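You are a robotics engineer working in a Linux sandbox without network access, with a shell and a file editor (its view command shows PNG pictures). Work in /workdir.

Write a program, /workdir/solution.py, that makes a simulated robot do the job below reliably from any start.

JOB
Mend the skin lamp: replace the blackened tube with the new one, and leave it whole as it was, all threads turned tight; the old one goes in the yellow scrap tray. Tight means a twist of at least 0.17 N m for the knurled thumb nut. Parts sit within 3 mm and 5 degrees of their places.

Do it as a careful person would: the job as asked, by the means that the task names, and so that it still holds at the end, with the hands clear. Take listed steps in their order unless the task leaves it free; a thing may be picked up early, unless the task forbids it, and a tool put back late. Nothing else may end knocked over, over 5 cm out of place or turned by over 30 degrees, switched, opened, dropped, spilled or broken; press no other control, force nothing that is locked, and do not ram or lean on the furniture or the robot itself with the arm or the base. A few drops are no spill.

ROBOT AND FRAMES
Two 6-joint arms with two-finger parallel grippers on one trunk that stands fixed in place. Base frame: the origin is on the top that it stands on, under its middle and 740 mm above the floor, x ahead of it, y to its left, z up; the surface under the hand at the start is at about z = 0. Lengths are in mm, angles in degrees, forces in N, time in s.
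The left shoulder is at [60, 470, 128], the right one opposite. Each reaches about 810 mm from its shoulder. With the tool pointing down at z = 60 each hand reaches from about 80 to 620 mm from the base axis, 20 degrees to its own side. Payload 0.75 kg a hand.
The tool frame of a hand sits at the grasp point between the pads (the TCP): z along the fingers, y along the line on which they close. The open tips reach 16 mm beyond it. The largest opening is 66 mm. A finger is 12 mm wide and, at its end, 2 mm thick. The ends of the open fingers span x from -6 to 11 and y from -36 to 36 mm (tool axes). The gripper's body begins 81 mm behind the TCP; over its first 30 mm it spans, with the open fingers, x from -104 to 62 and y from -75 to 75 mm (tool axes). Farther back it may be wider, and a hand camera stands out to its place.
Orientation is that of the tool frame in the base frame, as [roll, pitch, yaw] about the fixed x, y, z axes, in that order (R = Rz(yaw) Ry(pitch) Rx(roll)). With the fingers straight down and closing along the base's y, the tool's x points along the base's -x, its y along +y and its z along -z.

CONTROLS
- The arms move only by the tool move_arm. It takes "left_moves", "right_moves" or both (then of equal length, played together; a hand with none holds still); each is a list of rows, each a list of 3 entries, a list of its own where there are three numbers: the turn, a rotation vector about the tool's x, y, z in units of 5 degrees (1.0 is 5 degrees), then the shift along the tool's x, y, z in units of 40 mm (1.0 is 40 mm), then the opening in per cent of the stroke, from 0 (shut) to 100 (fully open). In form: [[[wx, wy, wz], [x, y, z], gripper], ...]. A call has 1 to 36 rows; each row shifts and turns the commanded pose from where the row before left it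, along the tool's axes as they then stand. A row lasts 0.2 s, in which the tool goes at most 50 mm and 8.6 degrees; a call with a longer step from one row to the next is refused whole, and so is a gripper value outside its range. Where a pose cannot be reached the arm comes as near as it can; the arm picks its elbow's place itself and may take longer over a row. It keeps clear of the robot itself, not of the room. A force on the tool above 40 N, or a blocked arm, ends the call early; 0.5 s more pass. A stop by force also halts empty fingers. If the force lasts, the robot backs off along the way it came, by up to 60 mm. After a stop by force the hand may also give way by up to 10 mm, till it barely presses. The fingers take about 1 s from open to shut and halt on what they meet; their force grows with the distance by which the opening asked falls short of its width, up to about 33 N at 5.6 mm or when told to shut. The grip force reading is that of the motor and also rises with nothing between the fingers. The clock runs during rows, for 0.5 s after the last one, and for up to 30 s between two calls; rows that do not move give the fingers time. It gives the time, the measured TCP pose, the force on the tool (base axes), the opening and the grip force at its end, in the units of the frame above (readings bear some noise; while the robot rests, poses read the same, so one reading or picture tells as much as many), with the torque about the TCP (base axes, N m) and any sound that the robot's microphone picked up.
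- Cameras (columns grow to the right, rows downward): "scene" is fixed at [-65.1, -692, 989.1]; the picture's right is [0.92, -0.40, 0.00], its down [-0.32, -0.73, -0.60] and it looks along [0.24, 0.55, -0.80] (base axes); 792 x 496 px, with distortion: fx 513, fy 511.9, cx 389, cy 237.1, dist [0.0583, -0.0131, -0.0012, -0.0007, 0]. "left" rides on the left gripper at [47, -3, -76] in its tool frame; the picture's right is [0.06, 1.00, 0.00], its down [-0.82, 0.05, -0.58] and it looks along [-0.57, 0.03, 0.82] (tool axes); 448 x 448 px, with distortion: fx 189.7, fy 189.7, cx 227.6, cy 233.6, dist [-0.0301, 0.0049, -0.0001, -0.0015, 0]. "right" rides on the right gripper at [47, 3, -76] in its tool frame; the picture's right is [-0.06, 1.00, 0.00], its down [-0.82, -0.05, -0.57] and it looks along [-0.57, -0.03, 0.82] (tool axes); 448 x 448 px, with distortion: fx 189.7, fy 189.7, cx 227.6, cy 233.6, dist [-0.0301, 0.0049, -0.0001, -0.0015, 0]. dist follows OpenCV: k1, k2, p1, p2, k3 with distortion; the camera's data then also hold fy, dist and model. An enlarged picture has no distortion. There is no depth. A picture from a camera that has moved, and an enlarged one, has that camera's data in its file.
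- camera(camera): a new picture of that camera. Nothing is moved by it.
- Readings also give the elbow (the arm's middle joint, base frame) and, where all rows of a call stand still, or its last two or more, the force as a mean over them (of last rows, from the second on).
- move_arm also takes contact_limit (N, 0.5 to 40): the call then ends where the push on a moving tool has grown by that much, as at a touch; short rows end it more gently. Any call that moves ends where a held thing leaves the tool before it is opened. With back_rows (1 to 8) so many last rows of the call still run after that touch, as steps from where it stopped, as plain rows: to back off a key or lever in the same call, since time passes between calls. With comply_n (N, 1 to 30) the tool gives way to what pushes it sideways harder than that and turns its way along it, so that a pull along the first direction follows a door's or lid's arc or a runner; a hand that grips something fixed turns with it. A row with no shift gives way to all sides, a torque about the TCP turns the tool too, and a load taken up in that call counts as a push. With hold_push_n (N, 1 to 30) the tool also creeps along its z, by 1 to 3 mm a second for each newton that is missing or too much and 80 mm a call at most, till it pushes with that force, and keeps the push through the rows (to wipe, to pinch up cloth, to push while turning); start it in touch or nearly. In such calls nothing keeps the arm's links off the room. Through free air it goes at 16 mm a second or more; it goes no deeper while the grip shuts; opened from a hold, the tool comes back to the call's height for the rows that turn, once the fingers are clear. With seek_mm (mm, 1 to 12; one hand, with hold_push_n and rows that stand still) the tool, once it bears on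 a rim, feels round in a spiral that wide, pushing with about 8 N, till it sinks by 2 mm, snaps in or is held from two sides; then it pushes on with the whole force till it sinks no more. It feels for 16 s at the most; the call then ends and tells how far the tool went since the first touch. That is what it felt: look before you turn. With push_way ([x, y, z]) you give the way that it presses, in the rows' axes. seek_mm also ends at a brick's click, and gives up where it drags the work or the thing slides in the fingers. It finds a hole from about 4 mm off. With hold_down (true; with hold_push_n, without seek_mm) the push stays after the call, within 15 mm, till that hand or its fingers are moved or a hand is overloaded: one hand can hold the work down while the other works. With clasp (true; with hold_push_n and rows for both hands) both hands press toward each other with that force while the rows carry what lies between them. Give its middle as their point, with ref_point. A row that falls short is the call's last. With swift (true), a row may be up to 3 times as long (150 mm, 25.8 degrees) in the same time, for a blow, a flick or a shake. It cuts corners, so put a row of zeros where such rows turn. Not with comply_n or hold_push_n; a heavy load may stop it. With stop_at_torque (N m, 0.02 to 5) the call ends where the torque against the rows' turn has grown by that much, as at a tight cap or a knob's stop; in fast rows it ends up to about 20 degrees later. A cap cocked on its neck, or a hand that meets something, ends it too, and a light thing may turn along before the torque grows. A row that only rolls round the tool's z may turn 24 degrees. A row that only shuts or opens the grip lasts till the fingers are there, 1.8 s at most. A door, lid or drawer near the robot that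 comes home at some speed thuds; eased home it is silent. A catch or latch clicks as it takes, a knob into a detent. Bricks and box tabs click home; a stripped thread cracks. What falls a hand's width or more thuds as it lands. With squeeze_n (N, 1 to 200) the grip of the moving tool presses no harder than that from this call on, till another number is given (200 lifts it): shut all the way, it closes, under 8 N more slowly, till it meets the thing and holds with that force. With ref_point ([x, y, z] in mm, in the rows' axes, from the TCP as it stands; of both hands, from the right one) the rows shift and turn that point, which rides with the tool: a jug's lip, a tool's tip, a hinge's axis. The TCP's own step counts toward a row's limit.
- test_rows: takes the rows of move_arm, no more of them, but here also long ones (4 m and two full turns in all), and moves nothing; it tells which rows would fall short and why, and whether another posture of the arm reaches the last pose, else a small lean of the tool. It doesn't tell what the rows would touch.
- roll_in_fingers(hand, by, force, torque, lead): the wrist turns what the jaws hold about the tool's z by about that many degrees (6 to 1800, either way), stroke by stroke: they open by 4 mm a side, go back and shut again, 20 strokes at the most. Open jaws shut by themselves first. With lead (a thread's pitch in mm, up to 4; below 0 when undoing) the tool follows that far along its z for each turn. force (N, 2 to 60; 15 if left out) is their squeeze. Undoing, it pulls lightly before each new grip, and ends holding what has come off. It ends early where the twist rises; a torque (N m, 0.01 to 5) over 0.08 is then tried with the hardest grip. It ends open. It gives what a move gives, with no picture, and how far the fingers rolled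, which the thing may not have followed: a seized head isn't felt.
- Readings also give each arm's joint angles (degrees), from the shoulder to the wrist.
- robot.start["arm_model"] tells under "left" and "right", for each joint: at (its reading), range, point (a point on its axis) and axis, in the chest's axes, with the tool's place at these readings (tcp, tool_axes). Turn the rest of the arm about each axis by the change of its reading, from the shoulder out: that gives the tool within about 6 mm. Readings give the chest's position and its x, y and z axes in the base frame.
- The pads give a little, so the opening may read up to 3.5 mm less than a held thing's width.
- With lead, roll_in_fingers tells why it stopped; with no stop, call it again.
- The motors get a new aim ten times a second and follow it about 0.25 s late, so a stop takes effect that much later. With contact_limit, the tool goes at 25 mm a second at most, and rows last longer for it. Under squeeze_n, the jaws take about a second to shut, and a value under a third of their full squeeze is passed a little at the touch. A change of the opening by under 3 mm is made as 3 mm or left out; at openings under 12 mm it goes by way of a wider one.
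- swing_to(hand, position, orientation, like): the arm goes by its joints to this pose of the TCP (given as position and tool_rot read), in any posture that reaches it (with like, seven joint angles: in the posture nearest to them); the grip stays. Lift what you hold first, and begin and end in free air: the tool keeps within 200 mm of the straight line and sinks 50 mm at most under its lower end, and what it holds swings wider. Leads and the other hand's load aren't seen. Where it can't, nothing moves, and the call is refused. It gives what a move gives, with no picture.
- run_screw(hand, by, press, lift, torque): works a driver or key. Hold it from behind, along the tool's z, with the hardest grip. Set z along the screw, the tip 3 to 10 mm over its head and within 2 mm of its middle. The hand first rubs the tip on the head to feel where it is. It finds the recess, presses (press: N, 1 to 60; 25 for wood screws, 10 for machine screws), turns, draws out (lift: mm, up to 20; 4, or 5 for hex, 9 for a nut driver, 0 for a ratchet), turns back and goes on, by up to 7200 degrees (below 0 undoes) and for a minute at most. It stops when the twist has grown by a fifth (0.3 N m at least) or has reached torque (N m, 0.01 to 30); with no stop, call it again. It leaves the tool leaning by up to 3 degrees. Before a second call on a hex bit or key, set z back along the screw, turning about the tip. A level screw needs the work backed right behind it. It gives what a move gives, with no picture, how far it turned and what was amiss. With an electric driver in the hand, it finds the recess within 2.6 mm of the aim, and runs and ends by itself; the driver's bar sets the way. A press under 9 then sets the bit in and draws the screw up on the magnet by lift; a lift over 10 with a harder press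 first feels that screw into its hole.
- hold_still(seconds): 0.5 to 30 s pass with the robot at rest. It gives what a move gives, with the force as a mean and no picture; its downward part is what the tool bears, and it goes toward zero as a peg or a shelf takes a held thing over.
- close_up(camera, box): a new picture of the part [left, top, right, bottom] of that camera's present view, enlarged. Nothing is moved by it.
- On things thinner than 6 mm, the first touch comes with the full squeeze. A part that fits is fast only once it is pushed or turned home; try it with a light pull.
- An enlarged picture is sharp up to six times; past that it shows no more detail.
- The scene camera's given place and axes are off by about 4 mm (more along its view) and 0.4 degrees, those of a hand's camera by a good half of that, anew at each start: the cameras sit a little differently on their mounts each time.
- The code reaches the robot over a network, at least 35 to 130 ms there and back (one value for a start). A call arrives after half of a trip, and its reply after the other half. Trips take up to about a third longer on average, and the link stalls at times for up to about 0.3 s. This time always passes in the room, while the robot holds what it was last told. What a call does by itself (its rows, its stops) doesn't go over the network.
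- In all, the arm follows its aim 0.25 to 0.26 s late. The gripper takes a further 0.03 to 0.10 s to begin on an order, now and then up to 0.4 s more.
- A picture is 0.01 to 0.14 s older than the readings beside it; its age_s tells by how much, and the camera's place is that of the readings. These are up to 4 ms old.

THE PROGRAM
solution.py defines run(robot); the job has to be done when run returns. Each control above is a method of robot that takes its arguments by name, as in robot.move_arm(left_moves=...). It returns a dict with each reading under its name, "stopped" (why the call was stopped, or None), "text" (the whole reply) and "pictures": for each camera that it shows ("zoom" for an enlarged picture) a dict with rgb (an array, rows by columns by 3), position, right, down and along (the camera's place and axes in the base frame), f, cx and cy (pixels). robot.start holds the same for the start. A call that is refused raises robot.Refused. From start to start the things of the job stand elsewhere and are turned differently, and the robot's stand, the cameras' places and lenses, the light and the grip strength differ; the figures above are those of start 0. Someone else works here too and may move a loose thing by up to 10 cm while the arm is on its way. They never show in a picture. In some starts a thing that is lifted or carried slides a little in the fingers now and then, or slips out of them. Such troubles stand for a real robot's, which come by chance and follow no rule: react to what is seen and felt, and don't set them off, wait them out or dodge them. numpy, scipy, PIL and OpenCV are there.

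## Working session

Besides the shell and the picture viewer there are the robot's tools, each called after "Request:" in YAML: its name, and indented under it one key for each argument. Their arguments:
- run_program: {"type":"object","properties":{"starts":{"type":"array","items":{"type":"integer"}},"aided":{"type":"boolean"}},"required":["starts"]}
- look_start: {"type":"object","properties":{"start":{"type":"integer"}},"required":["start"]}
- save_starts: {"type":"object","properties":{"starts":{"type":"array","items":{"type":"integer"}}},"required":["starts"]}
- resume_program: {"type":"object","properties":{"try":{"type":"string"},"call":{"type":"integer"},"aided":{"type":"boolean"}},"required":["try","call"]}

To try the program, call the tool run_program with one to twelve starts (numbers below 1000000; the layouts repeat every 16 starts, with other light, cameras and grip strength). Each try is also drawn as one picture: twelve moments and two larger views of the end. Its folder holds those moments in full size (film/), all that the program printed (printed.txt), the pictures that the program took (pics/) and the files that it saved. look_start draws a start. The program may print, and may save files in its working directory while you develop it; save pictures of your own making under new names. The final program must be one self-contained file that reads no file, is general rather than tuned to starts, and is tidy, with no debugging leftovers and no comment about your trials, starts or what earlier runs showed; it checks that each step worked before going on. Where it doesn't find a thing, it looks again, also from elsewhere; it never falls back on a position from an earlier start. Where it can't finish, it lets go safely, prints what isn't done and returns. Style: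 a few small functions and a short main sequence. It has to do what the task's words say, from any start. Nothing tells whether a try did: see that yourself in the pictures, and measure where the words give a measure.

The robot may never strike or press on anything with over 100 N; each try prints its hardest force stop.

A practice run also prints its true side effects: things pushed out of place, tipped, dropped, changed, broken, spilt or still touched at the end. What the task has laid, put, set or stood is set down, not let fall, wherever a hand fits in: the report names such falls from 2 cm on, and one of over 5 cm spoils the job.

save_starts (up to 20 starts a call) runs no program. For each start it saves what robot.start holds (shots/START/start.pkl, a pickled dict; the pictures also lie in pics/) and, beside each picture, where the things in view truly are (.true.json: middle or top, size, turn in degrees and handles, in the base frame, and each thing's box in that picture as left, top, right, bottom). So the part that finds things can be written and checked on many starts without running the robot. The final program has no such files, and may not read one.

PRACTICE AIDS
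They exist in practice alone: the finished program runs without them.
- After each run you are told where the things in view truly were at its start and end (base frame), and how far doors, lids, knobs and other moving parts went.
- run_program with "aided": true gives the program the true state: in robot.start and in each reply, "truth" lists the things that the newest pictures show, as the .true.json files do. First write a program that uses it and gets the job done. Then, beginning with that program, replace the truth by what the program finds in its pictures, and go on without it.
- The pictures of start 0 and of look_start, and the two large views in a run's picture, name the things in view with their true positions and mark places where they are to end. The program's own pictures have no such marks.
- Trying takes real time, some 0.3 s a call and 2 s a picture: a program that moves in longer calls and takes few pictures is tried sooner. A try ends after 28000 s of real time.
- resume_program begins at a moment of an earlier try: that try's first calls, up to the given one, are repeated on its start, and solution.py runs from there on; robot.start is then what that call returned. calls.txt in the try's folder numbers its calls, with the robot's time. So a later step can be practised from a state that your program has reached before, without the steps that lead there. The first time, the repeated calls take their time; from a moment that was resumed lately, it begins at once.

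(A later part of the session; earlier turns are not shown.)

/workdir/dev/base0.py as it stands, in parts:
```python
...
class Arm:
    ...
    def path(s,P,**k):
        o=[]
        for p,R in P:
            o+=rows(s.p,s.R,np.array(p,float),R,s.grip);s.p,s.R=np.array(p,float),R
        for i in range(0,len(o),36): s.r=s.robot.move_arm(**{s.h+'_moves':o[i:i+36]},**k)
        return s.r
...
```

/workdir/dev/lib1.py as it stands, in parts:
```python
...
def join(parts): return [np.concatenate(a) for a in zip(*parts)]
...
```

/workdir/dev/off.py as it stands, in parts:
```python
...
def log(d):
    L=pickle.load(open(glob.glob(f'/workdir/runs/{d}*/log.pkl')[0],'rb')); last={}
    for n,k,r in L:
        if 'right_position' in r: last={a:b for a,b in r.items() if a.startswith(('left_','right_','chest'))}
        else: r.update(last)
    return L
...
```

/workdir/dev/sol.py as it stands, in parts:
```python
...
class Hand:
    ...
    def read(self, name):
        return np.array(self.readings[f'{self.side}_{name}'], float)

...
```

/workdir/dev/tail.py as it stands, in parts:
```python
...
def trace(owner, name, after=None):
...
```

```bash
cd /workdir && python - <<'E'
import sys; sys.path.insert(0,'dev')
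from off import *
for s in (33,34,35):
    L=log(f'021_start{s}')
    idx=[i for i,(n,k,r) in enumerate(L) if 'stop_at_torque' in k and r['stopped']]
    for i0 in idx:
        print('--',s)
        for i in range(i0-4,min(i0+11,len(L))):
            r=L[i][2]; 
            t=[(o['name'][:7],o['centre'],o['yaw']) for o in r.get('truth',[]) if ('nut' in o['name'] and abs(o['centre'][1]-r['right_position'][1])<30 and o['centre'][2]>30 or 'cover' in o['name']) and 'centre' in o]
            print(i,r['right_joint angles'][6],r['right_moment'][2],r['right_width'],t)
            if r['right_width']>30 and i>i0: break
E
```

```text
-- 33
349 133.6 0.16 23.7 [('lamp fr', [127.0, -144.0, 43.0], -88.0), ('knurled', [125.0, -57.0, 53.0], 42.0)]
350 134.8 -0.02 33.6 [('lamp fr', [127.0, -144.0, 43.0], -88.0), ('knurled', [125.0, -57.0, 53.0], 42.0)]
351 -134.6 -0.02 33.6 [('lamp fr', [127.0, -144.0, 43.0], -88.0), ('knurled', [125.0, -57.0, 53.0], 42.0)]
352 -134.7 0.02 23.7 [('lamp fr', [127.0, -144.0, 43.0], -88.0), ('knurled', [125.0, -57.0, 53.0], 42.0)]
353 -129.9 -0.07 23.7 [('lamp fr', [127.0, -144.0, 43.0], -88.0), ('knurled', [125.0, -57.0, 53.0], 51.0)]
354 -128.6 0.09 23.7 [('lamp fr', [127.0, -144.0, 43.0], -88.0), ('knurled', [125.0, -57.0, 53.0], 50.0)]
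355 -126.2 0.2 23.7 [('lamp fr', [127.0, -144.0, 43.0], -88.0), ('knurled', [125.0, -57.0, 53.0], 47.0)]
356 -123.3 0.11 23.7 [('lamp fr', [127.0, -144.0, 43.0], -88.0), ('knurled', [125.0, -57.0, 53.0], 46.0)]
357 -120.2 0.16 23.4 [('lamp fr', [127.0, -144.0, 43.0], -88.0), ('knurled', [125.0, -57.0, 53.0], 46.0)]
358 -116.5 0.02 23.0 [('lamp fr', [127.0, -144.0, 43.0], -88.0), ('knurled', [125.0, -57.0, 53.0], 46.0)]
359 -114.3 0.2 23.0 [('lamp fr', [127.0, -144.0, 43.0], -88.0), ('knurled', [125.0, -57.0, 53.0], 46.0)]
360 -111.4 0.25 23.0 [('lamp fr', [127.0, -144.0, 43.0], -88.0), ('knurled', [125.0, -57.0, 53.0], 44.0)]
361 -109.0 0.21 23.0 [('lamp fr', [127.0, -144.0, 43.0], -88.0), ('knurled', [125.0, -57.0, 53.0], 42.0)]
362 -107.2 0.04 33.9 [('lamp fr', [127.0, -144.0, 43.0], -88.0), ('knurled', [125.0, -57.0, 53.0], 42.0)]
-- 33
430 133.4 0.23 24.0 [('lamp fr', [125.0, -148.0, 43.0], -87.0), ('knurled', [130.0, -234.0, 53.0], -153.0)]
431 135.0 0.02 33.9 [('lamp fr', [125.0, -148.0, 43.0], -87.0), ('knurled', [130.0, -234.0, 53.0], -153.0)]
432 -134.4 -0.04 33.9 [('lamp fr', [125.0, -148.0, 43.0], -87.0), ('knurled', [130.0, -234.0, 53.0], -153.0)]
433 -134.6 0.04 23.0 [('lamp fr', [125.0, -147.0, 43.0], -87.0), ('knurled', [129.0, -234.0, 53.0], -153.0)]
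434 -123.3 -0.13 22.4 [('lamp fr', [120.0, -148.0, 43.0], -85.0), ('knurled', [127.0, -234.0, 53.0], -161.0)]
435 -122.9 0.11 22.4 [('lamp fr', [120.0, -148.0, 43.0], -85.0), ('knurled', [127.0, -234.0, 53.0], -161.0)]
436 -118.6 -0.12 21.8 [('lamp fr', [120.0, -148.0, 43.0], -85.0), ('knurled', [127.0, -234.0, 53.0], -161.0)]
437 -116.2 0.06 21.1 [('lamp fr', [120.0, -148.0, 43.0], -85.0), ('knurled', [127.0, -234.0, 53.0], -161.0)]
438 -113.3 -0.01 20.8 [('lamp fr', [119.0, -147.0, 43.0], -85.0), ('knurled', [126.0, -234.0, 53.0], -161.0)]
439 -110.6 0.01 20.5 [('lamp fr', [119.0, -147.0, 43.0], -85.0), ('knurled', [126.0, -234.0, 53.0], -161.0)]
440 -108.1 0.24 20.2 [('lamp fr', [119.0, -147.0, 43.0], -85.0), ('knurled', [126.0, -234.0, 53.0], -162.0)]
441 -104.7 0.09 19.5 [('lamp fr', [119.0, -147.0, 43.0], -86.0), ('knurled', [125.0, -233.0, 53.0], -162.0)]
442 -102.6 0.17 19.5 [('lamp fr', [119.0, -147.0, 43.0], -86.0), ('knurled', [125.0, -233.0, 53.0], -162.0)]
443 -100.7 0.07 34.6 [('lamp fr', [119.0, -147.0, 43.0], -86.0), ('knurled', [125.0, -233.0, 53.0], -163.0)]
-- 34
337 133.9 0.13 23.9 [('lamp fr', [134.0, -130.0, 43.0], -89.0), ('knurled', [133.0, -44.0, 53.0], 41.0)]
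338 135.0 0.07 33.8 [('lamp fr', [134.0, -130.0, 43.0], -89.0), ('knurled', [133.0, -44.0, 53.0], 41.0)]
339 -134.2 -0.07 33.8 [('lamp fr', [134.0, -130.0, 43.0], -89.0), ('knurled', [133.0, -44.0, 53.0], 41.0)]
340 -134.8 0.08 22.9 [('lamp fr', [134.0, -131.0, 43.0], -89.0), ('knurled', [133.0, -44.0, 53.0], 41.0)]
341 -124.6 -0.4 23.1 [('lamp fr', [133.0, -131.0, 43.0], -90.0), ('knurled', [133.0, -45.0, 53.0], 24.0)]
342 -124.9 0.01 23.1 [('lamp fr', [133.0, -131.0, 43.0], -90.0), ('knurled', [133.0, -45.0, 53.0], 24.0)]
343 -123.0 0.22 22.9 [('lamp fr', [133.0, -131.0, 43.0], -90.0), ('knurled', [133.0, -45.0, 53.0], 24.0)]
344 -120.6 0.31 22.9 [('lamp fr', [133.0, -131.0, 43.0], -90.0), ('knurled', [133.0, -45.0, 53.0], 24.0)]
345 -118.3 0.43 22.9 [('lamp fr', [133.0, -131.0, 43.0], -90.0), ('knurled', [133.0, -45.0, 53.0], 24.0)]
346 -115.9 -0.01 33.8 [('lamp fr', [133.0, -131.0, 43.0], -90.0), ('knurled', [133.0, -45.0, 53.0], 23.0)]
-- 34
404 134.8 0.09 22.9 [('lamp fr', [133.0, -133.0, 43.0], -91.0), ('knurled', [132.0, -220.0, 53.0], -163.0)]
405 135.2 0.06 33.8 [('lamp fr', [133.0, -133.0, 43.0], -91.0), ('knurled', [132.0, -220.0, 53.0], -163.0)]
406 -134.6 -0.04 33.8 [('lamp fr', [133.0, -133.0, 43.0], -91.0), ('knurled', [132.0, -220.0, 53.0], -163.0)]
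407 -134.8 0.06 23.9 [('lamp fr', [133.0, -133.0, 43.0], -91.0), ('knurled', [131.0, -220.0, 53.0], -163.0)]
408 -101.8 -0.2 22.9 [('lamp fr', [137.0, -133.0, 43.0], -95.0), ('knurled', [130.0, -220.0, 53.0], 178.0)]
409 -101.7 0.18 22.9 [('lamp fr', [137.0, -133.0, 43.0], -95.0), ('knurled', [130.0, -220.0, 53.0], 178.0)]
410 -99.7 0.29 22.9 [('lamp fr', [137.0, -133.0, 43.0], -95.0), ('knurled', [130.0, -220.0, 53.0], 178.0)]
411 -96.7 0.33 22.9 [('lamp fr', [137.0, -133.0, 43.0], -95.0), ('knurled', [130.0, -220.0, 53.0], 178.0)]
412 -93.9 0.41 22.9 [('lamp fr', [137.0, -133.0, 43.0], -95.0), ('knurled', [130.0, -220.0, 53.0], 178.0)]
413 -91.4 0.07 34.1 [('lamp fr', [137.0, -133.0, 43.0], -95.0), ('knurled', [130.0, -220.0, 53.0], 178.0)]
-- 35
383 134.3 0.17 23.8 [('lamp fr', [130.0, -136.0, 43.0], -89.0), ('knurled', [128.0, -49.0, 53.0], 38.0)]
384 134.4 0.01 33.7 [('lamp fr', [130.0, -136.0, 43.0], -89.0), ('knurled', [128.0, -49.0, 53.0], 38.0)]
385 -133.2 -0.02 33.7 [('lamp fr', [130.0, -136.0, 43.0], -89.0), ('knurled', [128.0, -49.0, 53.0], 38.0)]
386 -133.8 0.01 23.0 [('lamp fr', [130.0, -136.0, 43.0], -89.0), ('knurled', [128.0, -48.0, 53.0], 38.0)]
387 -125.0 -0.28 23.0 [('lamp fr', [129.0, -136.0, 43.0], -89.0), ('knurled', [128.0, -48.0, 53.0], 23.0)]
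388 -125.1 0.17 22.8 [('lamp fr', [129.0, -136.0, 43.0], -89.0), ('knurled', [128.0, -48.0, 53.0], 23.0)]
389 -122.8 0.28 23.0 [('lamp fr', [129.0, -136.0, 43.0], -89.0), ('knurled', [128.0, -48.0, 53.0], 23.0)]
390 -120.4 0.37 23.0 [('lamp fr', [129.0, -136.0, 43.0], -89.0), ('knurled', [128.0, -48.0, 53.0], 23.0)]
391 -117.5 0.39 23.0 [('lamp fr', [129.0, -136.0, 43.0], -89.0), ('knurled', [128.0, -49.0, 53.0], 23.0)]
392 -114.7 0.44 23.2 [('lamp fr', [129.0, -136.0, 43.0], -90.0), ('knurled', [128.0, -49.0, 53.0], 22.0)]
393 -114.7 0.0 34.2 [('lamp fr', [129.0, -136.0, 43.0], -90.0), ('knurled', [128.0, -49.0, 53.0], 22.0)]
-- 35
458 134.1 0.08 23.9 [('lamp fr', [129.0, -139.0, 43.0], -90.0), ('knurled', [129.0, -226.0, 53.0], -150.0)]
459 134.7 0.08 33.9 [('lamp fr', [129.0, -139.0, 43.0], -90.0), ('knurled', [129.0, -226.0, 53.0], -150.0)]
460 -134.2 -0.07 33.9 [('lamp fr', [129.0, -139.0, 43.0], -90.0), ('knurled', [129.0, -226.0, 53.0], -150.0)]
461 -134.6 0.0 23.0 [('lamp fr', [129.0, -139.0, 43.0], -90.0), ('knurled', [129.0, -226.0, 53.0], -150.0)]
462 -108.4 -0.21 23.0 [('lamp fr', [129.0, -139.0, 43.0], -90.0), ('knurled', [129.0, -226.0, 53.0], -178.0)]
463 -108.4 0.22 23.0 [('lamp fr', [129.0, -139.0, 43.0], -90.0), ('knurled', [129.0, -226.0, 53.0], -178.0)]
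464 -106.9 0.38 23.0 [('lamp fr', [129.0, -139.0, 43.0], -90.0), ('knurled', [129.0, -226.0, 53.0], -178.0)]
465 -104.5 0.47 23.1 [('lamp fr', [129.0, -139.0, 43.0], -91.0), ('knurled', [129.0, -226.0, 53.0], -178.0)]
466 -101.2 0.05 34.2 [('lamp fr', [129.0, -139.0, 43.0], -91.0), ('knurled', [129.0, -226.0, 53.0], -179.0)]
```

```bash
cd /workdir && grep -l roll_in_fingers runs/*/calls.txt; python - <<'E'
import sys,glob; sys.path.insert(0,'dev')
from off import *
for d in sorted(glob.glob('runs/*/log.pkl')):
    d=d.split('/')[1]
    if 'roll_in_fingers' not in open(f'runs/{d}/calls.txt').read(): continue
    L=log(d)
    for i,(n,k,r) in enumerate(L):
        if n=='roll_in_fingers': print(d,i,k,[l for l in r['text'].split('\n') if not l.startswith(('left_','right_','chest','right joints'))], L[i-1][2].get('clock'))
for s in (33,34,35):
    L=log(f'021_start{s}'); out=[]
    first=[i for i,(n,k,r) in enumerate(L) if k.get('hold_push_n')==5]
    for f in first:
      out=[]
      for i in range(f-4,f+34):
        r=L[i][2]
        t=[(o['centre'][2],o['yaw']) for o in r.get('truth',[]) if 'nut' in o['name'] and abs(o['centre'][1]-r['right_position'][1])<30 and o['centre'][2]>30]
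        c=[o['yaw'] for o in r.get('truth',[]) if 'cover' in o['name']]
        if t and (i<f+3 or (i-f)%4 in(0,1)): out.append(f"{i}:J{r['right_joint angles'][6]:.0f} w{r['right_width']} z{t[0][0]:.0f} {t[0][1]-c[0]:.0f}")
      print(s,' | '.join(out))
E
```

```text
runs/005_start10/calls.txt
005_start10 43 {'hand': 'right', 'by': -360, 'lead': -1.0} ['clock: 83.5', 'fingers rolled: -360.0', 'strokes: 5'] None
005_start10 46 {'hand': 'right', 'by': -360, 'lead': -1.0} ['clock: 118.9', 'fingers rolled: -360.0', 'strokes: 3'] None
005_start10 49 {'hand': 'right', 'by': -360, 'lead': -1.0} ['clock: 193.0', 'fingers rolled: -44.0', 'strokes: 3'] None
005_start10 52 {'hand': 'right', 'by': -360, 'lead': -1.0} ['clock: 261.9', 'fingers rolled: -140.0', 'strokes: 2'] None
005_start10 55 {'hand': 'right', 'by': -360, 'lead': -1.0} ['clock: 323.8', 'fingers rolled: -57.0', 'strokes: 2'] None
005_start10 58 {'hand': 'right', 'by': -360, 'lead': -1.0} ['clock: 392.7', 'fingers rolled: -282.0', 'strokes: 3'] None
33 316:J147 w33.9 z59 126 | 317:J147 w33.9 z59 126 | 318:J-134 w33.9 z59 126 | 319:J-135 w23.0 z59 125 | 320:J135 w23.0 z58 215 | 321:J135 w23.0 z58 214 | 322:J135 w33.9 z58 214 | 324:J-135 w23.7 z58 215 | 325:J134 w23.7 z58 -55 | 328:J-135 w23.0 z57 -55 | 329:J134 w23.0 z57 33 | 332:J-134 w23.7 z57 34 | 333:J135 w23.7 z56 126 | 336:J-135 w23.0 z56 125 | 337:J134 w23.0 z55 213 | 340:J-135 w23.7 z55 213 | 341:J135 w23.7 z55 -56 | 344:J-135 w23.0 z54 -56 | 345:J135 w23.0 z54 31 | 348:J-135 w24.0 z54 31 | 349:J134 w23.7 z53 130 | 352:J-135 w23.7 z53 130 | 353:J-130 w23.7 z53 139
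33 397:J-24 w33.9 z59 -73 | 398:J-24 w33.9 z59 -73 | 399:J-135 w33.9 z59 -73 | 400:J-135 w23.0 z59 -73 | 401:J134 w23.0 z58 20 | 402:J134 w23.0 z58 20 | 403:J135 w33.9 z58 20 | 405:J-135 w23.7 z58 20 | 406:J135 w24.0 z58 110 | 409:J-135 w22.7 z58 110 | 410:J134 w22.7 z57 201 | 413:J-135 w24.0 z57 200 | 414:J134 w24.0 z56 -69 | 417:J-135 w23.0 z56 -69 | 418:J134 w22.7 z56 21 | 421:J-134 w23.7 z55 21 | 422:J135 w24.0 z55 112 | 425:J-135 w23.0 z55 112 | 426:J134 w23.0 z54 201 | 429:J-134 w23.7 z54 201 | 430:J133 w24.0 z53 -66 | 433:J-135 w23.0 z53 -66 | 434:J-123 w22.4 z53 -76
34 304:J149 w33.8 z59 131 | 305:J149 w33.8 z59 131 | 306:J-134 w33.8 z59 131 | 307:J-134 w22.9 z59 131 | 308:J135 w22.9 z58 221 | 309:J135 w22.9 z58 221 | 310:J135 w33.8 z58 221 | 312:J-135 w23.7 z58 221 | 313:J134 w23.7 z58 -48 | 316:J-135 w23.1 z57 -48 | 317:J134 w22.9 z57 40 | 320:J-135 w23.7 z57 40 | 321:J135 w23.9 z56 132 | 324:J-135 w22.9 z56 131 | 325:J135 w22.9 z55 219 | 328:J-135 w23.9 z55 219 | 329:J135 w23.9 z55 -50 | 332:J-135 w22.9 z54 -50 | 333:J135 w22.9 z54 39 | 336:J-134 w23.9 z54 39 | 337:J134 w23.9 z53 130 | 340:J-135 w22.9 z53 130 | 341:J-125 w23.1 z53 114
34 371:J-14 w33.8 z59 -75 | 372:J-14 w33.8 z59 -75 | 373:J-134 w33.8 z59 -75 | 374:J-135 w23.9 z59 -75 | 375:J135 w23.9 z58 15 | 376:J135 w23.9 z58 15 | 377:J136 w33.8 z58 15 | 379:J-135 w22.9 z58 15 | 380:J134 w22.9 z58 107 | 383:J-134 w23.9 z57 107 | 384:J135 w23.9 z57 198 | 387:J-134 w22.9 z57 198 | 388:J135 w22.9 z56 -73 | 391:J-135 w23.9 z56 -73 | 392:J134 w23.9 z56 18 | 395:J-134 w22.9 z55 18 | 396:J136 w22.9 z55 107 | 399:J-134 w23.9 z55 107 | 400:J134 w23.9 z54 199 | 403:J-134 w22.9 z54 199 | 404:J135 w22.9 z53 -72 | 407:J-135 w23.9 z53 -72 | 408:J-102 w22.9 z53 273
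35 349:J150 w34.0 z59 127 | 350:J150 w34.0 z59 127 | 351:J-135 w34.0 z59 127 | 352:J-135 w23.1 z59 127 | 353:J134 w23.0 z58 216 | 354:J135 w23.0 z58 216 | 355:J135 w23.0 z58 216 | 357:J-134 w34.0 z58 216 | 358:J-134 w23.7 z58 216 | 361:J-135 w33.6 z57 -53 | 362:J-135 w23.1 z57 -53 | 365:J-134 w34.0 z57 34 | 366:J-134 w23.8 z57 36 | 369:J-135 w33.7 z56 128 | 370:J-135 w23.1 z56 128 | 373:J-134 w33.9 z55 215 | 374:J-135 w23.8 z55 215 | 377:J-134 w33.7 z54 -53 | 378:J-135 w23.0 z54 -53 | 381:J-134 w33.9 z54 34 | 382:J-134 w23.8 z54 35 | 385:J-133 w33.7 z53 127 | 386:J-134 w23.0 z53 127
35 425:J-18 w34.0 z59 -70 | 426:J-18 w34.0 z59 -70 | 427:J-135 w34.0 z59 -70 | 428:J-134 w23.2 z59 -70 | 429:J135 w23.0 z58 25 | 430:J135 w23.0 z58 25 | 431:J135 w33.9 z58 25 | 433:J-134 w23.8 z58 25 | 434:J135 w23.8 z58 115 | 437:J-135 w23.0 z58 115 | 438:J134 w22.8 z57 208 | 441:J-134 w23.9 z57 208 | 442:J135 w23.9 z56 -61 | 445:J-135 w23.0 z56 -61 | 446:J135 w22.8 z55 29 | 449:J-135 w23.9 z55 29 | 450:J134 w23.9 z55 120 | 453:J-134 w23.0 z55 119 | 454:J135 w22.8 z54 209 | 457:J-135 w23.9 z54 208 | 458:J134 w23.9 z53 -60 | 461:J-135 w23.0 z53 -60 | 462:J-108 w23.0 z53 -88
```

```bash
cd /workdir && cat > dev/drift.py <<'E'
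import sys,re; sys.path.insert(0,'/workdir/dev')
from off import *
for d in sys.argv[1:]:
    L=log(d); tr=open(f'/workdir/runs/{d}/trace.txt').read()
    names={int(a):b for a,b in re.findall(r'#(\d+) \S+ [lr] (\S+)',tr)}
    steps={int(b):a for a,b in re.findall(r'== (\S+).*#(\d+)',tr)}
    last=None; acc={}; step=''
    for i,(n,k,r) in enumerate(L):
        b=[o for o in r.get('truth',[]) if 'body' in o['name']]
        if b:
            a=np.radians(b[0]['yaw']); p=np.r_[np.array(b[0]['centre'][:2]),b[0]['yaw']]
            if last is not None and abs(p-last).max()>0:
                key=step+':'+'<'.join(names.get(i,'?').split('<')[:3])[:22]+('G' if r['right_width']<30 else ''); acc[key]=acc.get(key,0)+p-last
            last=p
        if i in steps: step=steps[i][:8]+str(i)
    print(d,last,'; '.join(f'{k} {v.astype(int).tolist()}' for k,v in acc.items() if abs(v).max()>1))
E
python dev/drift.py 021_start33 021_start34 021_start35 021_start38; python - <<'E'
import sys,glob; sys.path.insert(0,'dev')
from off import *
for s in range(33,41):
    L=log(f'021_start{s}')
    for f in [i for i,(n,k,r) in enumerate(L) if k.get('hold_push_n')==10 and i<140]:
      out=[]
      for i in range(f-1,f+11):
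        r=L[i][2]
        t=[(o['centre'][2],o['yaw']) for o in r.get('truth',[]) if 'nut' in o['name'] and abs(o['centre'][1]-r['right_position'][1])<30 and o['centre'][2]>30]
        c=[o['yaw'] for o in r.get('truth',[]) if 'cover' in o['name']]
        if t and r['right_width']<30: out.append(f"J{r['right_joint angles'][6]:.0f} w{r['right_width']} {t[0][1]-c[0]:.0f}/{c[0]:.0f}")
      print(s,' | '.join(out))
E
```

```text
021_start33 [ 124. -214.  -86.] straddle16:roll<stroke<take_off_nG [0, -2, 0]; straddle75:roll<jaws<gripG [-1, -3, -1]; straddle75:roll<stroke<take_off_nG [1, 1, 2]; straddle75:go<rise<take_off_nutG [-1, -2, 0]; pick_cov139:go<rise<pick_cover [-1, -3, 0]; take_out156:push<take_out_tube<runG [0, 2, 0]; take_out156:go<rise<take_out_tubeG [-3, 1, 1]; pick_cov253:go<settle<line_up [0, -5, 0]; straddle310:roll<jaws<gripG [0, -4, 0]; straddle391:roll<jaws<gripG [-1, -2, 0]; straddle391:roll<stroke<tighten_nuG [-4, 0, 3]
021_start34 [ 131. -201.  -95.] straddle16:go<rise<take_off_nutG [0, -2, 0]; straddle77:roll<stroke<take_off_nG [2, 1, 0]; pick_cov141:go<rise<pick_cover [0, -4, 1]; take_out158:push<take_out_tube<runG [1, 3, 0]; take_out158:go<rise<take_out_tubeG [-1, 3, 1]; pick_tub209:push<put_in_tube<runG [1, 2, 0]; straddle294:roll<jaws<gripG [0, -4, 0]; straddle365:roll<stroke<tighten_nuG [-1, -2, -4]
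021_start35 [ 129. -206.  -90.] straddle90:roll<stroke<take_off_nG [1, -2, -1]; pick_cov159:go<rise<pick_cover [0, -4, 1]; take_out175:push<take_out_tube<runG [1, 3, 0]; take_out175:go<rise<take_out_tubeG [-3, 1, 1]; pick_tub226:push<put_in_tube<runG [1, 3, 0]; pick_cov269:go<settle<line_up [0, -2, 0]; straddle341:roll<jaws<gripG [2, -5, -3]; straddle341:roll<stroke<tighten_nuG [-5, 1, 2]; straddle419:roll<jaws<gripG [0, -2, 0]
021_start38 [ 131. -202.  -88.] straddle18:go<rise<take_off_nutG [0, -2, 0]; straddle79:roll<jaws<gripG [2, 0, -1]; straddle79:go<rise<take_off_nutG [-1, -2, 0]; pick_cov147:go<rise<pick_cover [0, -4, 0]; take_out164:push<take_out_tube<runG [1, 3, 0]; take_out164:go<rise<take_out_tubeG [-4, 2, 1]
33 J135 w23.0 0/-90 | J106 w22.7 26/-90 | J106 w22.7 26/-90 | J106 w22.7 26/-90 | J135 w23.4 26/-90 | J-134 w23.0 -62/-90 | J135 w23.7 -62/-90 | J-134 w23.7 207/-90
33 J136 w23.7 0/-90 | J106 w22.7 19/-90 | J106 w22.7 19/-90 | J135 w23.0 18/-90 | J-135 w23.0 -70/-90 | J135 w23.7 -69/-91 | J-134 w23.7 197/-89
34 J135 w22.9 0/-90 | J106 w22.9 30/-90 | J105 w22.9 30/-90 | J105 w22.9 30/-90 | J135 w23.4 30/-90 | J-135 w23.4 -59/-90 | J134 w23.7 -60/-90 | J-135 w23.4 208/-90
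34 J135 w23.1 0/-90 | J105 w22.9 23/-90 | J105 w22.9 23/-90 | J135 w23.4 22/-90 | J-135 w23.4 -66/-90 | J135 w23.7 -66/-90 | J-134 w23.4 201/-90
35 J135 w23.0 0/-90 | J106 w22.8 28/-90 | J106 w22.8 28/-90 | J106 w22.8 28/-90 | J135 w23.0 28/-90 | J-135 w23.0 -60/-90 | J135 w23.8 -61/-90 | J-135 w23.8 208/-90
35 J135 w23.7 0/-90 | J106 w22.8 21/-90 | J106 w22.8 21/-90 | J134 w23.2 21/-90 | J-135 w23.2 -67/-90 | J-135 w23.2 -67/-90 | J135 w23.8 -67/-90 | J-135 w23.7 201/-90
36 J135 w22.8 0/-90 | J106 w22.8 30/-90 | J106 w22.9 30/-90 | J106 w22.8 30/-90 | J134 w23.5 30/-90 | J-135 w23.5 -60/-90 | J134 w23.5 -61/-90 | J-134 w23.4 206/-90
36 J135 w23.2 0/-90 | J106 w22.8 24/-90 | J106 w22.8 24/-90 | J134 w23.4 24/-90 | J-135 w23.4 -66/-90 | J134 w23.8 -66/-90 | J-135 w23.6 203/-90
37 J135 w22.8 0/-90 | J106 w22.8 29/-90 | J106 w22.8 29/-90 | J106 w22.8 29/-90 | J134 w23.1 30/-90 | J-135 w23.0 -60/-90 | J134 w23.6 -60/-90 | J-135 w23.5 207/-90
37 J135 w23.5 0/-90 | J105 w23.0 22/-90 | J105 w23.0 22/-90 | J105 w23.0 22/-90 | J135 w23.1 22/-90 | J-134 w23.0 -71/-85 | J134 w23.0 215/-87 | J-135 w22.8 123/-88
38 J136 w23.0 0/-90 | J106 w22.8 27/-90 | J106 w22.8 27/-90 | J135 w23.2 27/-90 | J-134 w23.2 -64/-90 | J-134 w23.2 -63/-90 | J135 w23.5 -65/-90 | J-134 w23.5 201/-89
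38 J135 w23.5 0/-90 | J106 w22.8 21/-90 | J106 w22.8 21/-90 | J106 w22.8 21/-90 | J134 w23.2 20/-90 | J-135 w23.0 -67/-90 | J135 w23.8 -67/-90 | J-135 w23.8 202/-90
39 J135 w22.8 0/-90 | J106 w22.8 30/-90 | J105 w22.8 30/-90 | J135 w23.4 30/-90 | J-135 w23.1 -58/-90 | J134 w23.7 -58/-90 | J-135 w23.7 208/-89
39 J135 w23.0 0/-90 | J105 w22.8 23/-90 | J105 w22.8 23/-90 | J105 w22.8 23/-90 | J135 w23.5 23/-90 | J-134 w23.3 -65/-90 | J134 w23.8 -65/-90 | J-134 w23.7 202/-90
40 J135 w22.8 0/-90 | J105 w22.8 30/-90 | J105 w22.8 30/-90 | J105 w22.8 30/-90 | J105 w22.8 30/-90 | J134 w23.4 30/-90 | J-135 w23.2 -58/-90 | J-135 w23.2 -57/-90
40 J136 w23.3 0/-90 | J106 w22.8 23/-90 | J106 w22.8 23/-90 | J135 w23.4 24/-91 | J-134 w23.2 -66/-90 | J134 w23.8 -66/-90 | J-135 w23.6 201/-90
```

```bash
cd /workdir && grep -E "^==|@|!!" runs/021_start34/trace.txt | sed -n '/take_out_tube/,/put_on_cover/p' | cut -c1-110; grep -B1 -A1 '!!' runs/021_start3[679]/trace.txt | cut -c1-260 | grep -v Trace; python - <<'E'
import sys,glob,re,collections; sys.path.insert(0,'dev')
from off import *
C=collections.Counter()
for d in sorted(glob.glob('runs/0[12]*/log.pkl')):
    for n,k,r in pickle.load(open(d,'rb')):
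        if r.get('stopped'): C[re.sub(r'[\d.]+','N',r['stopped'])]+=1
        for l in r.get('text','').split('\n'):
            if l.startswith('heard'): C[re.sub(r'[\d.]+','N',l)]+=1
for a,b in C.items(): print(b,a)
E
```

```text
== take_out_tube [] #158
  @160 tray 300 [256.5, 151.9, -9.9, -0.7, -0.8, 92.6] [(164, 0.99), (86, 0.52)] [([254.0, 160.0, 14.0], -90.0
  @163 lamp 20 [131.8, -145.5, 17.4, -0.5, 1.7, 92.9] [(443, 0.75), (127, 0.21)] [([134.0, -205.0, 28.0], -89.
  @166 lamp 20 [134.9, -144.0, -0.1, -0.4, -0.2, 92.9] [(513, 0.83), (110, 0.19)] [([134.0, -205.0, 28.0], -89
  @169 lamp 20 [138.8, -136.3, -0.9, 0.3, -0.3, 86.9] [(355, 0.89), (220, 0.49)] [([134.0, -205.0, 28.0], -89.
  @172 lamp 20 [137.4, -137.1, 0.1, -0.1, 0.2, 86.8] [(317, 0.87), (33, 0.09)] [([134.0, -205.0, 28.0], -89.0,
  @177 lamp 20 [131.4, -143.4, 0.8, 0.2, -0.2, 93.0] [(430, 0.73), (261, 0.53)] [([134.0, -205.0, 28.0], -89.0
  @181 lamp 20 [130.8, -143.7, -0.6, 0.3, -0.1, 93.0] [(356, 0.71), (46, 0.11)] [([134.0, -205.0, 28.0], -89.0
== scrap_tube [] #197
  @199 tray 20 [255.1, 156.3, -4.9, -0.4, 1.9, 92.6] [(86, 0.83), (50, 0.54)] [([254.0, 160.0, 14.0], -90.0, 0
  @202 tray 20 [258.7, 157.0, 0.2, 0.2, -1.9, 92.6] [(81, 0.88), (25, 0.27)] [([254.0, 160.0, 14.0], -90.0, 0)
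  @204 tray 20 [255.6, 156.7, -0.1, -0.3, -0.1, 92.5] [(82, 0.89), (22, 0.24)] [([254.0, 160.0, 14.0], -90.0, 
== stand_back [] #208
== put_in_tube [] #209
== pick_tube [] #209
  @211 new tube 300 None [(53, 0.51), (43, 0.41)] [([313.0, -467.0, 11.0], 177.0, 11)]
  @213 new tube 300 [310.4, -467.6, 10.8, -2.2, 0.0, 174.0] [(104, 1.0), (30, 0.29)] [([313.0, -467.0, 11.0], 
  @217 new tube 20 [311.7, -466.2, 8.9, 1.4, 0.0, -6.7] [(103, 0.99), (89, 0.86)] [([313.0, -467.0, 11.0], 177
  @218 new tube 20 [311.7, -466.2, 8.8, 1.3, 0.0, -6.7] [(102, 0.98), (89, 0.86)] [([313.0, -467.0, 11.0], 177
  @222 new tube 20 [311.9, -466.4, 10.4, -0.2, 0.0, -6.7] [(104, 1.0), (92, 0.88)] [([313.0, -467.0, 11.0], 17
  @224 new tube 20 [311.7, -466.3, 10.2, -0.2, 0.0, -6.9] [(104, 1.0), (88, 0.85)] [([313.0, -467.0, 11.0], 17
  @230 new tube 10 [184.7, -145.5, 94.5, -2.0, -1.1, 92.5] [(55, 0.66), (20, 0.31)] [([186.0, -144.0, 93.0], -
  @230 lamp 20 [131.8, -127.9, 0.5, -0.1, -0.2, 87.8] [(298, 0.63), (197, 0.5)] [([134.0, -199.0, 28.0], -88.0
  @234 new tube 10 [181.5, -129.6, 51.6, 0.2, -0.0, 87.9] [(80, 0.95), (21, 0.33)] [([183.0, -129.0, 51.0], -8
  @234 lamp 20 [131.1, -127.8, 0.6, -0.3, -0.1, 87.6] [(214, 0.8), (49, 0.22)] [([134.0, -199.0, 28.0], -88.0,
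  @243 lamp 20 [131.6, -128.8, -0.8, 0.2, 0.2, 87.8] [(469, 0.88), (88, 0.19)] [([135.0, -197.0, 28.0], -88.0,
  @246 lamp 20 [131.9, -129.6, 0.0, 0.1, 0.1, 87.9] [(445, 0.81), (73, 0.17)] [([135.0, -197.0, 28.0], -88.0, 
== put_on_cover [] #246
runs/021_start36/trace.txt-  #132 246.9 r go<travel<set_down [269.8, -129.0, 95.2] J -31.9 F [-1.5, -2.3, -0.6] Mz -0.01 w 0.0  row 12 the held thing left the tool;  
runs/021_start36/trace.txt:!! TROUBLE ('the nut slipped out of the fingers',) #132
--
runs/021_start37/trace.txt-  #152 287.1 r go<travel<set_down [131.0, -146.2, 136.2] J -14.6 F [-1.3, -6.3, -1.6] Mz 0.01 w 0.0  row 5 the held thing left the tool;  
runs/021_start37/trace.txt:!! TROUBLE ('the cover slipped out of the fingers',) #152
--
runs/021_start39/trace.txt-  short 27.7 [ 0.2   0.68 27.72  0.1   0.04  0.01]
runs/021_start39/trace.txt:!! TROUBLE ("the fingers don't get down beside the old tube",) #185
86 stopped in row N (right hand): the force on the tool changed by as much as was asked; the commanded pose now lies on the row's line, as far along as the tool got
5 heard: snap
2 stopped in row N (right hand): it sank and bears again, or is held from two sides; the commanded pose is now the measured one
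7 stopped in row N (right hand): the torque grew by the amount asked; the commanded pose is now the measured one
5 stopped in row N (right hand): the force on the tool passed its limit at N N (the readings are from after the stop); the commanded pose is now the measured one
4 stopped in row N (left hand): the force on the tool passed its limit at N N (the readings are from after the stop); the commanded pose is now the measured one
5 heard: pop
12 stopped in row N (left hand): the force on the tool changed by as much as was asked; the commanded pose now lies on the row's line, as far along as the tool got
3 stopped in row N (right hand): the held thing left the tool; the commanded pose is now the measured one
```

```bash
cd /workdir && ls shots | tr '\n' ' '; python - <<'E'
import json,glob,numpy as np
for s in range(16):
    T={}
    for f in glob.glob(f'shots/{s}/pics/*.true.json'):
        d=json.load(open(f)); d=d if isinstance(d,list) else d.get('things',d)
        for o in d:
            if 'centre' in o: T[o['name']]=o
    g=lambda n:(list(map(int,T[n]['centre'][:2])),int(T[n]['yaw'])) if n in T else None
    print(s,'tube',g('new tube'),'rest',g('tube packing rest'),'leaf',g('leaflet'),'box',g('lens tissue box'),'tub',g('drying beads tub'))
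E
python - <<'E'
import cv2,glob,numpy as np
a=cv2.imread(sorted(glob.glob('/workdir/runs/021_start36/film/*'))[-1]); print(a.shape); cv2.imwrite('/workdir/v/a.png',a)
E
```

```text
0 1 10 11 12 13 14 15 2 3 4 5 6 7 8 9 0 tube ([300, -514], 135) rest ([246, -483], -77) leaf ([466, -169], -83) box ([559, 420], -79) tub ([559, 800], -102)
1 tube ([304, -340], -90) rest ([254, -470], -90) leaf ([442, -153], -86) box ([559, 420], -79) tub ([559, 800], -102)
2 tube ([313, -467], 177) rest ([269, -473], -99) leaf ([463, -195], -78) box ([559, 420], -79) tub ([559, 800], -102)
3 tube ([350, -445], -61) rest ([254, -470], -90) leaf ([443, -125], -97) box ([559, 420], -79) tub ([559, 800], -102)
4 tube ([296, -231], -109) rest ([254, -470], -90) leaf None box ([559, 420], -79) tub ([559, 800], -102)
5 tube ([265, -341], 86) rest ([219, -477], -98) leaf ([452, -223], -102) box ([559, 420], -79) tub ([559, 800], -102)
6 tube ([337, -359], -17) rest ([372, -406], -124) leaf None box ([559, 420], -79) tub ([559, 800], -102)
7 tube ([298, -407], -154) rest ([315, -374], -93) leaf ([494, -112], -81) box ([559, 420], -79) tub ([559, 800], -102)
8 tube ([350, -358], 24) rest ([266, -400], -79) leaf ([495, -86], -89) box ([559, 420], -79) tub ([559, 800], -102)
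9 tube ([222, -646], 46) rest ([193, -511], -110) leaf ([471, -217], -81) box ([559, 420], -79) tub ([559, 800], -102)
10 tube ([302, -351], -165) rest ([306, -488], -66) leaf ([476, -16], -91) box ([559, 420], -79) tub ([559, 800], -102)
11 tube ([296, -394], -90) rest ([275, -460], -67) leaf ([473, -198], -97) box ([559, 420], -79) tub ([559, 800], -102)
12 tube ([280, -277], 133) rest ([254, -470], -90) leaf ([497, -143], -87) box None tub None
13 tube ([325, -401], 81) rest ([254, -470], -90) leaf ([482, -243], -96) box ([559, 420], -79) tub ([559, 800], -102)
14 tube ([333, -493], 97) rest ([254, -470], -90) leaf ([449, -168], -86) box ([559, 420], -79) tub None
15 tube ([304, -391], 78) rest ([286, -497], -97) leaf ([475, -283], -94) box ([559, 420], -79) tub ([559, 800], -102)
(400, 640, 3)
```

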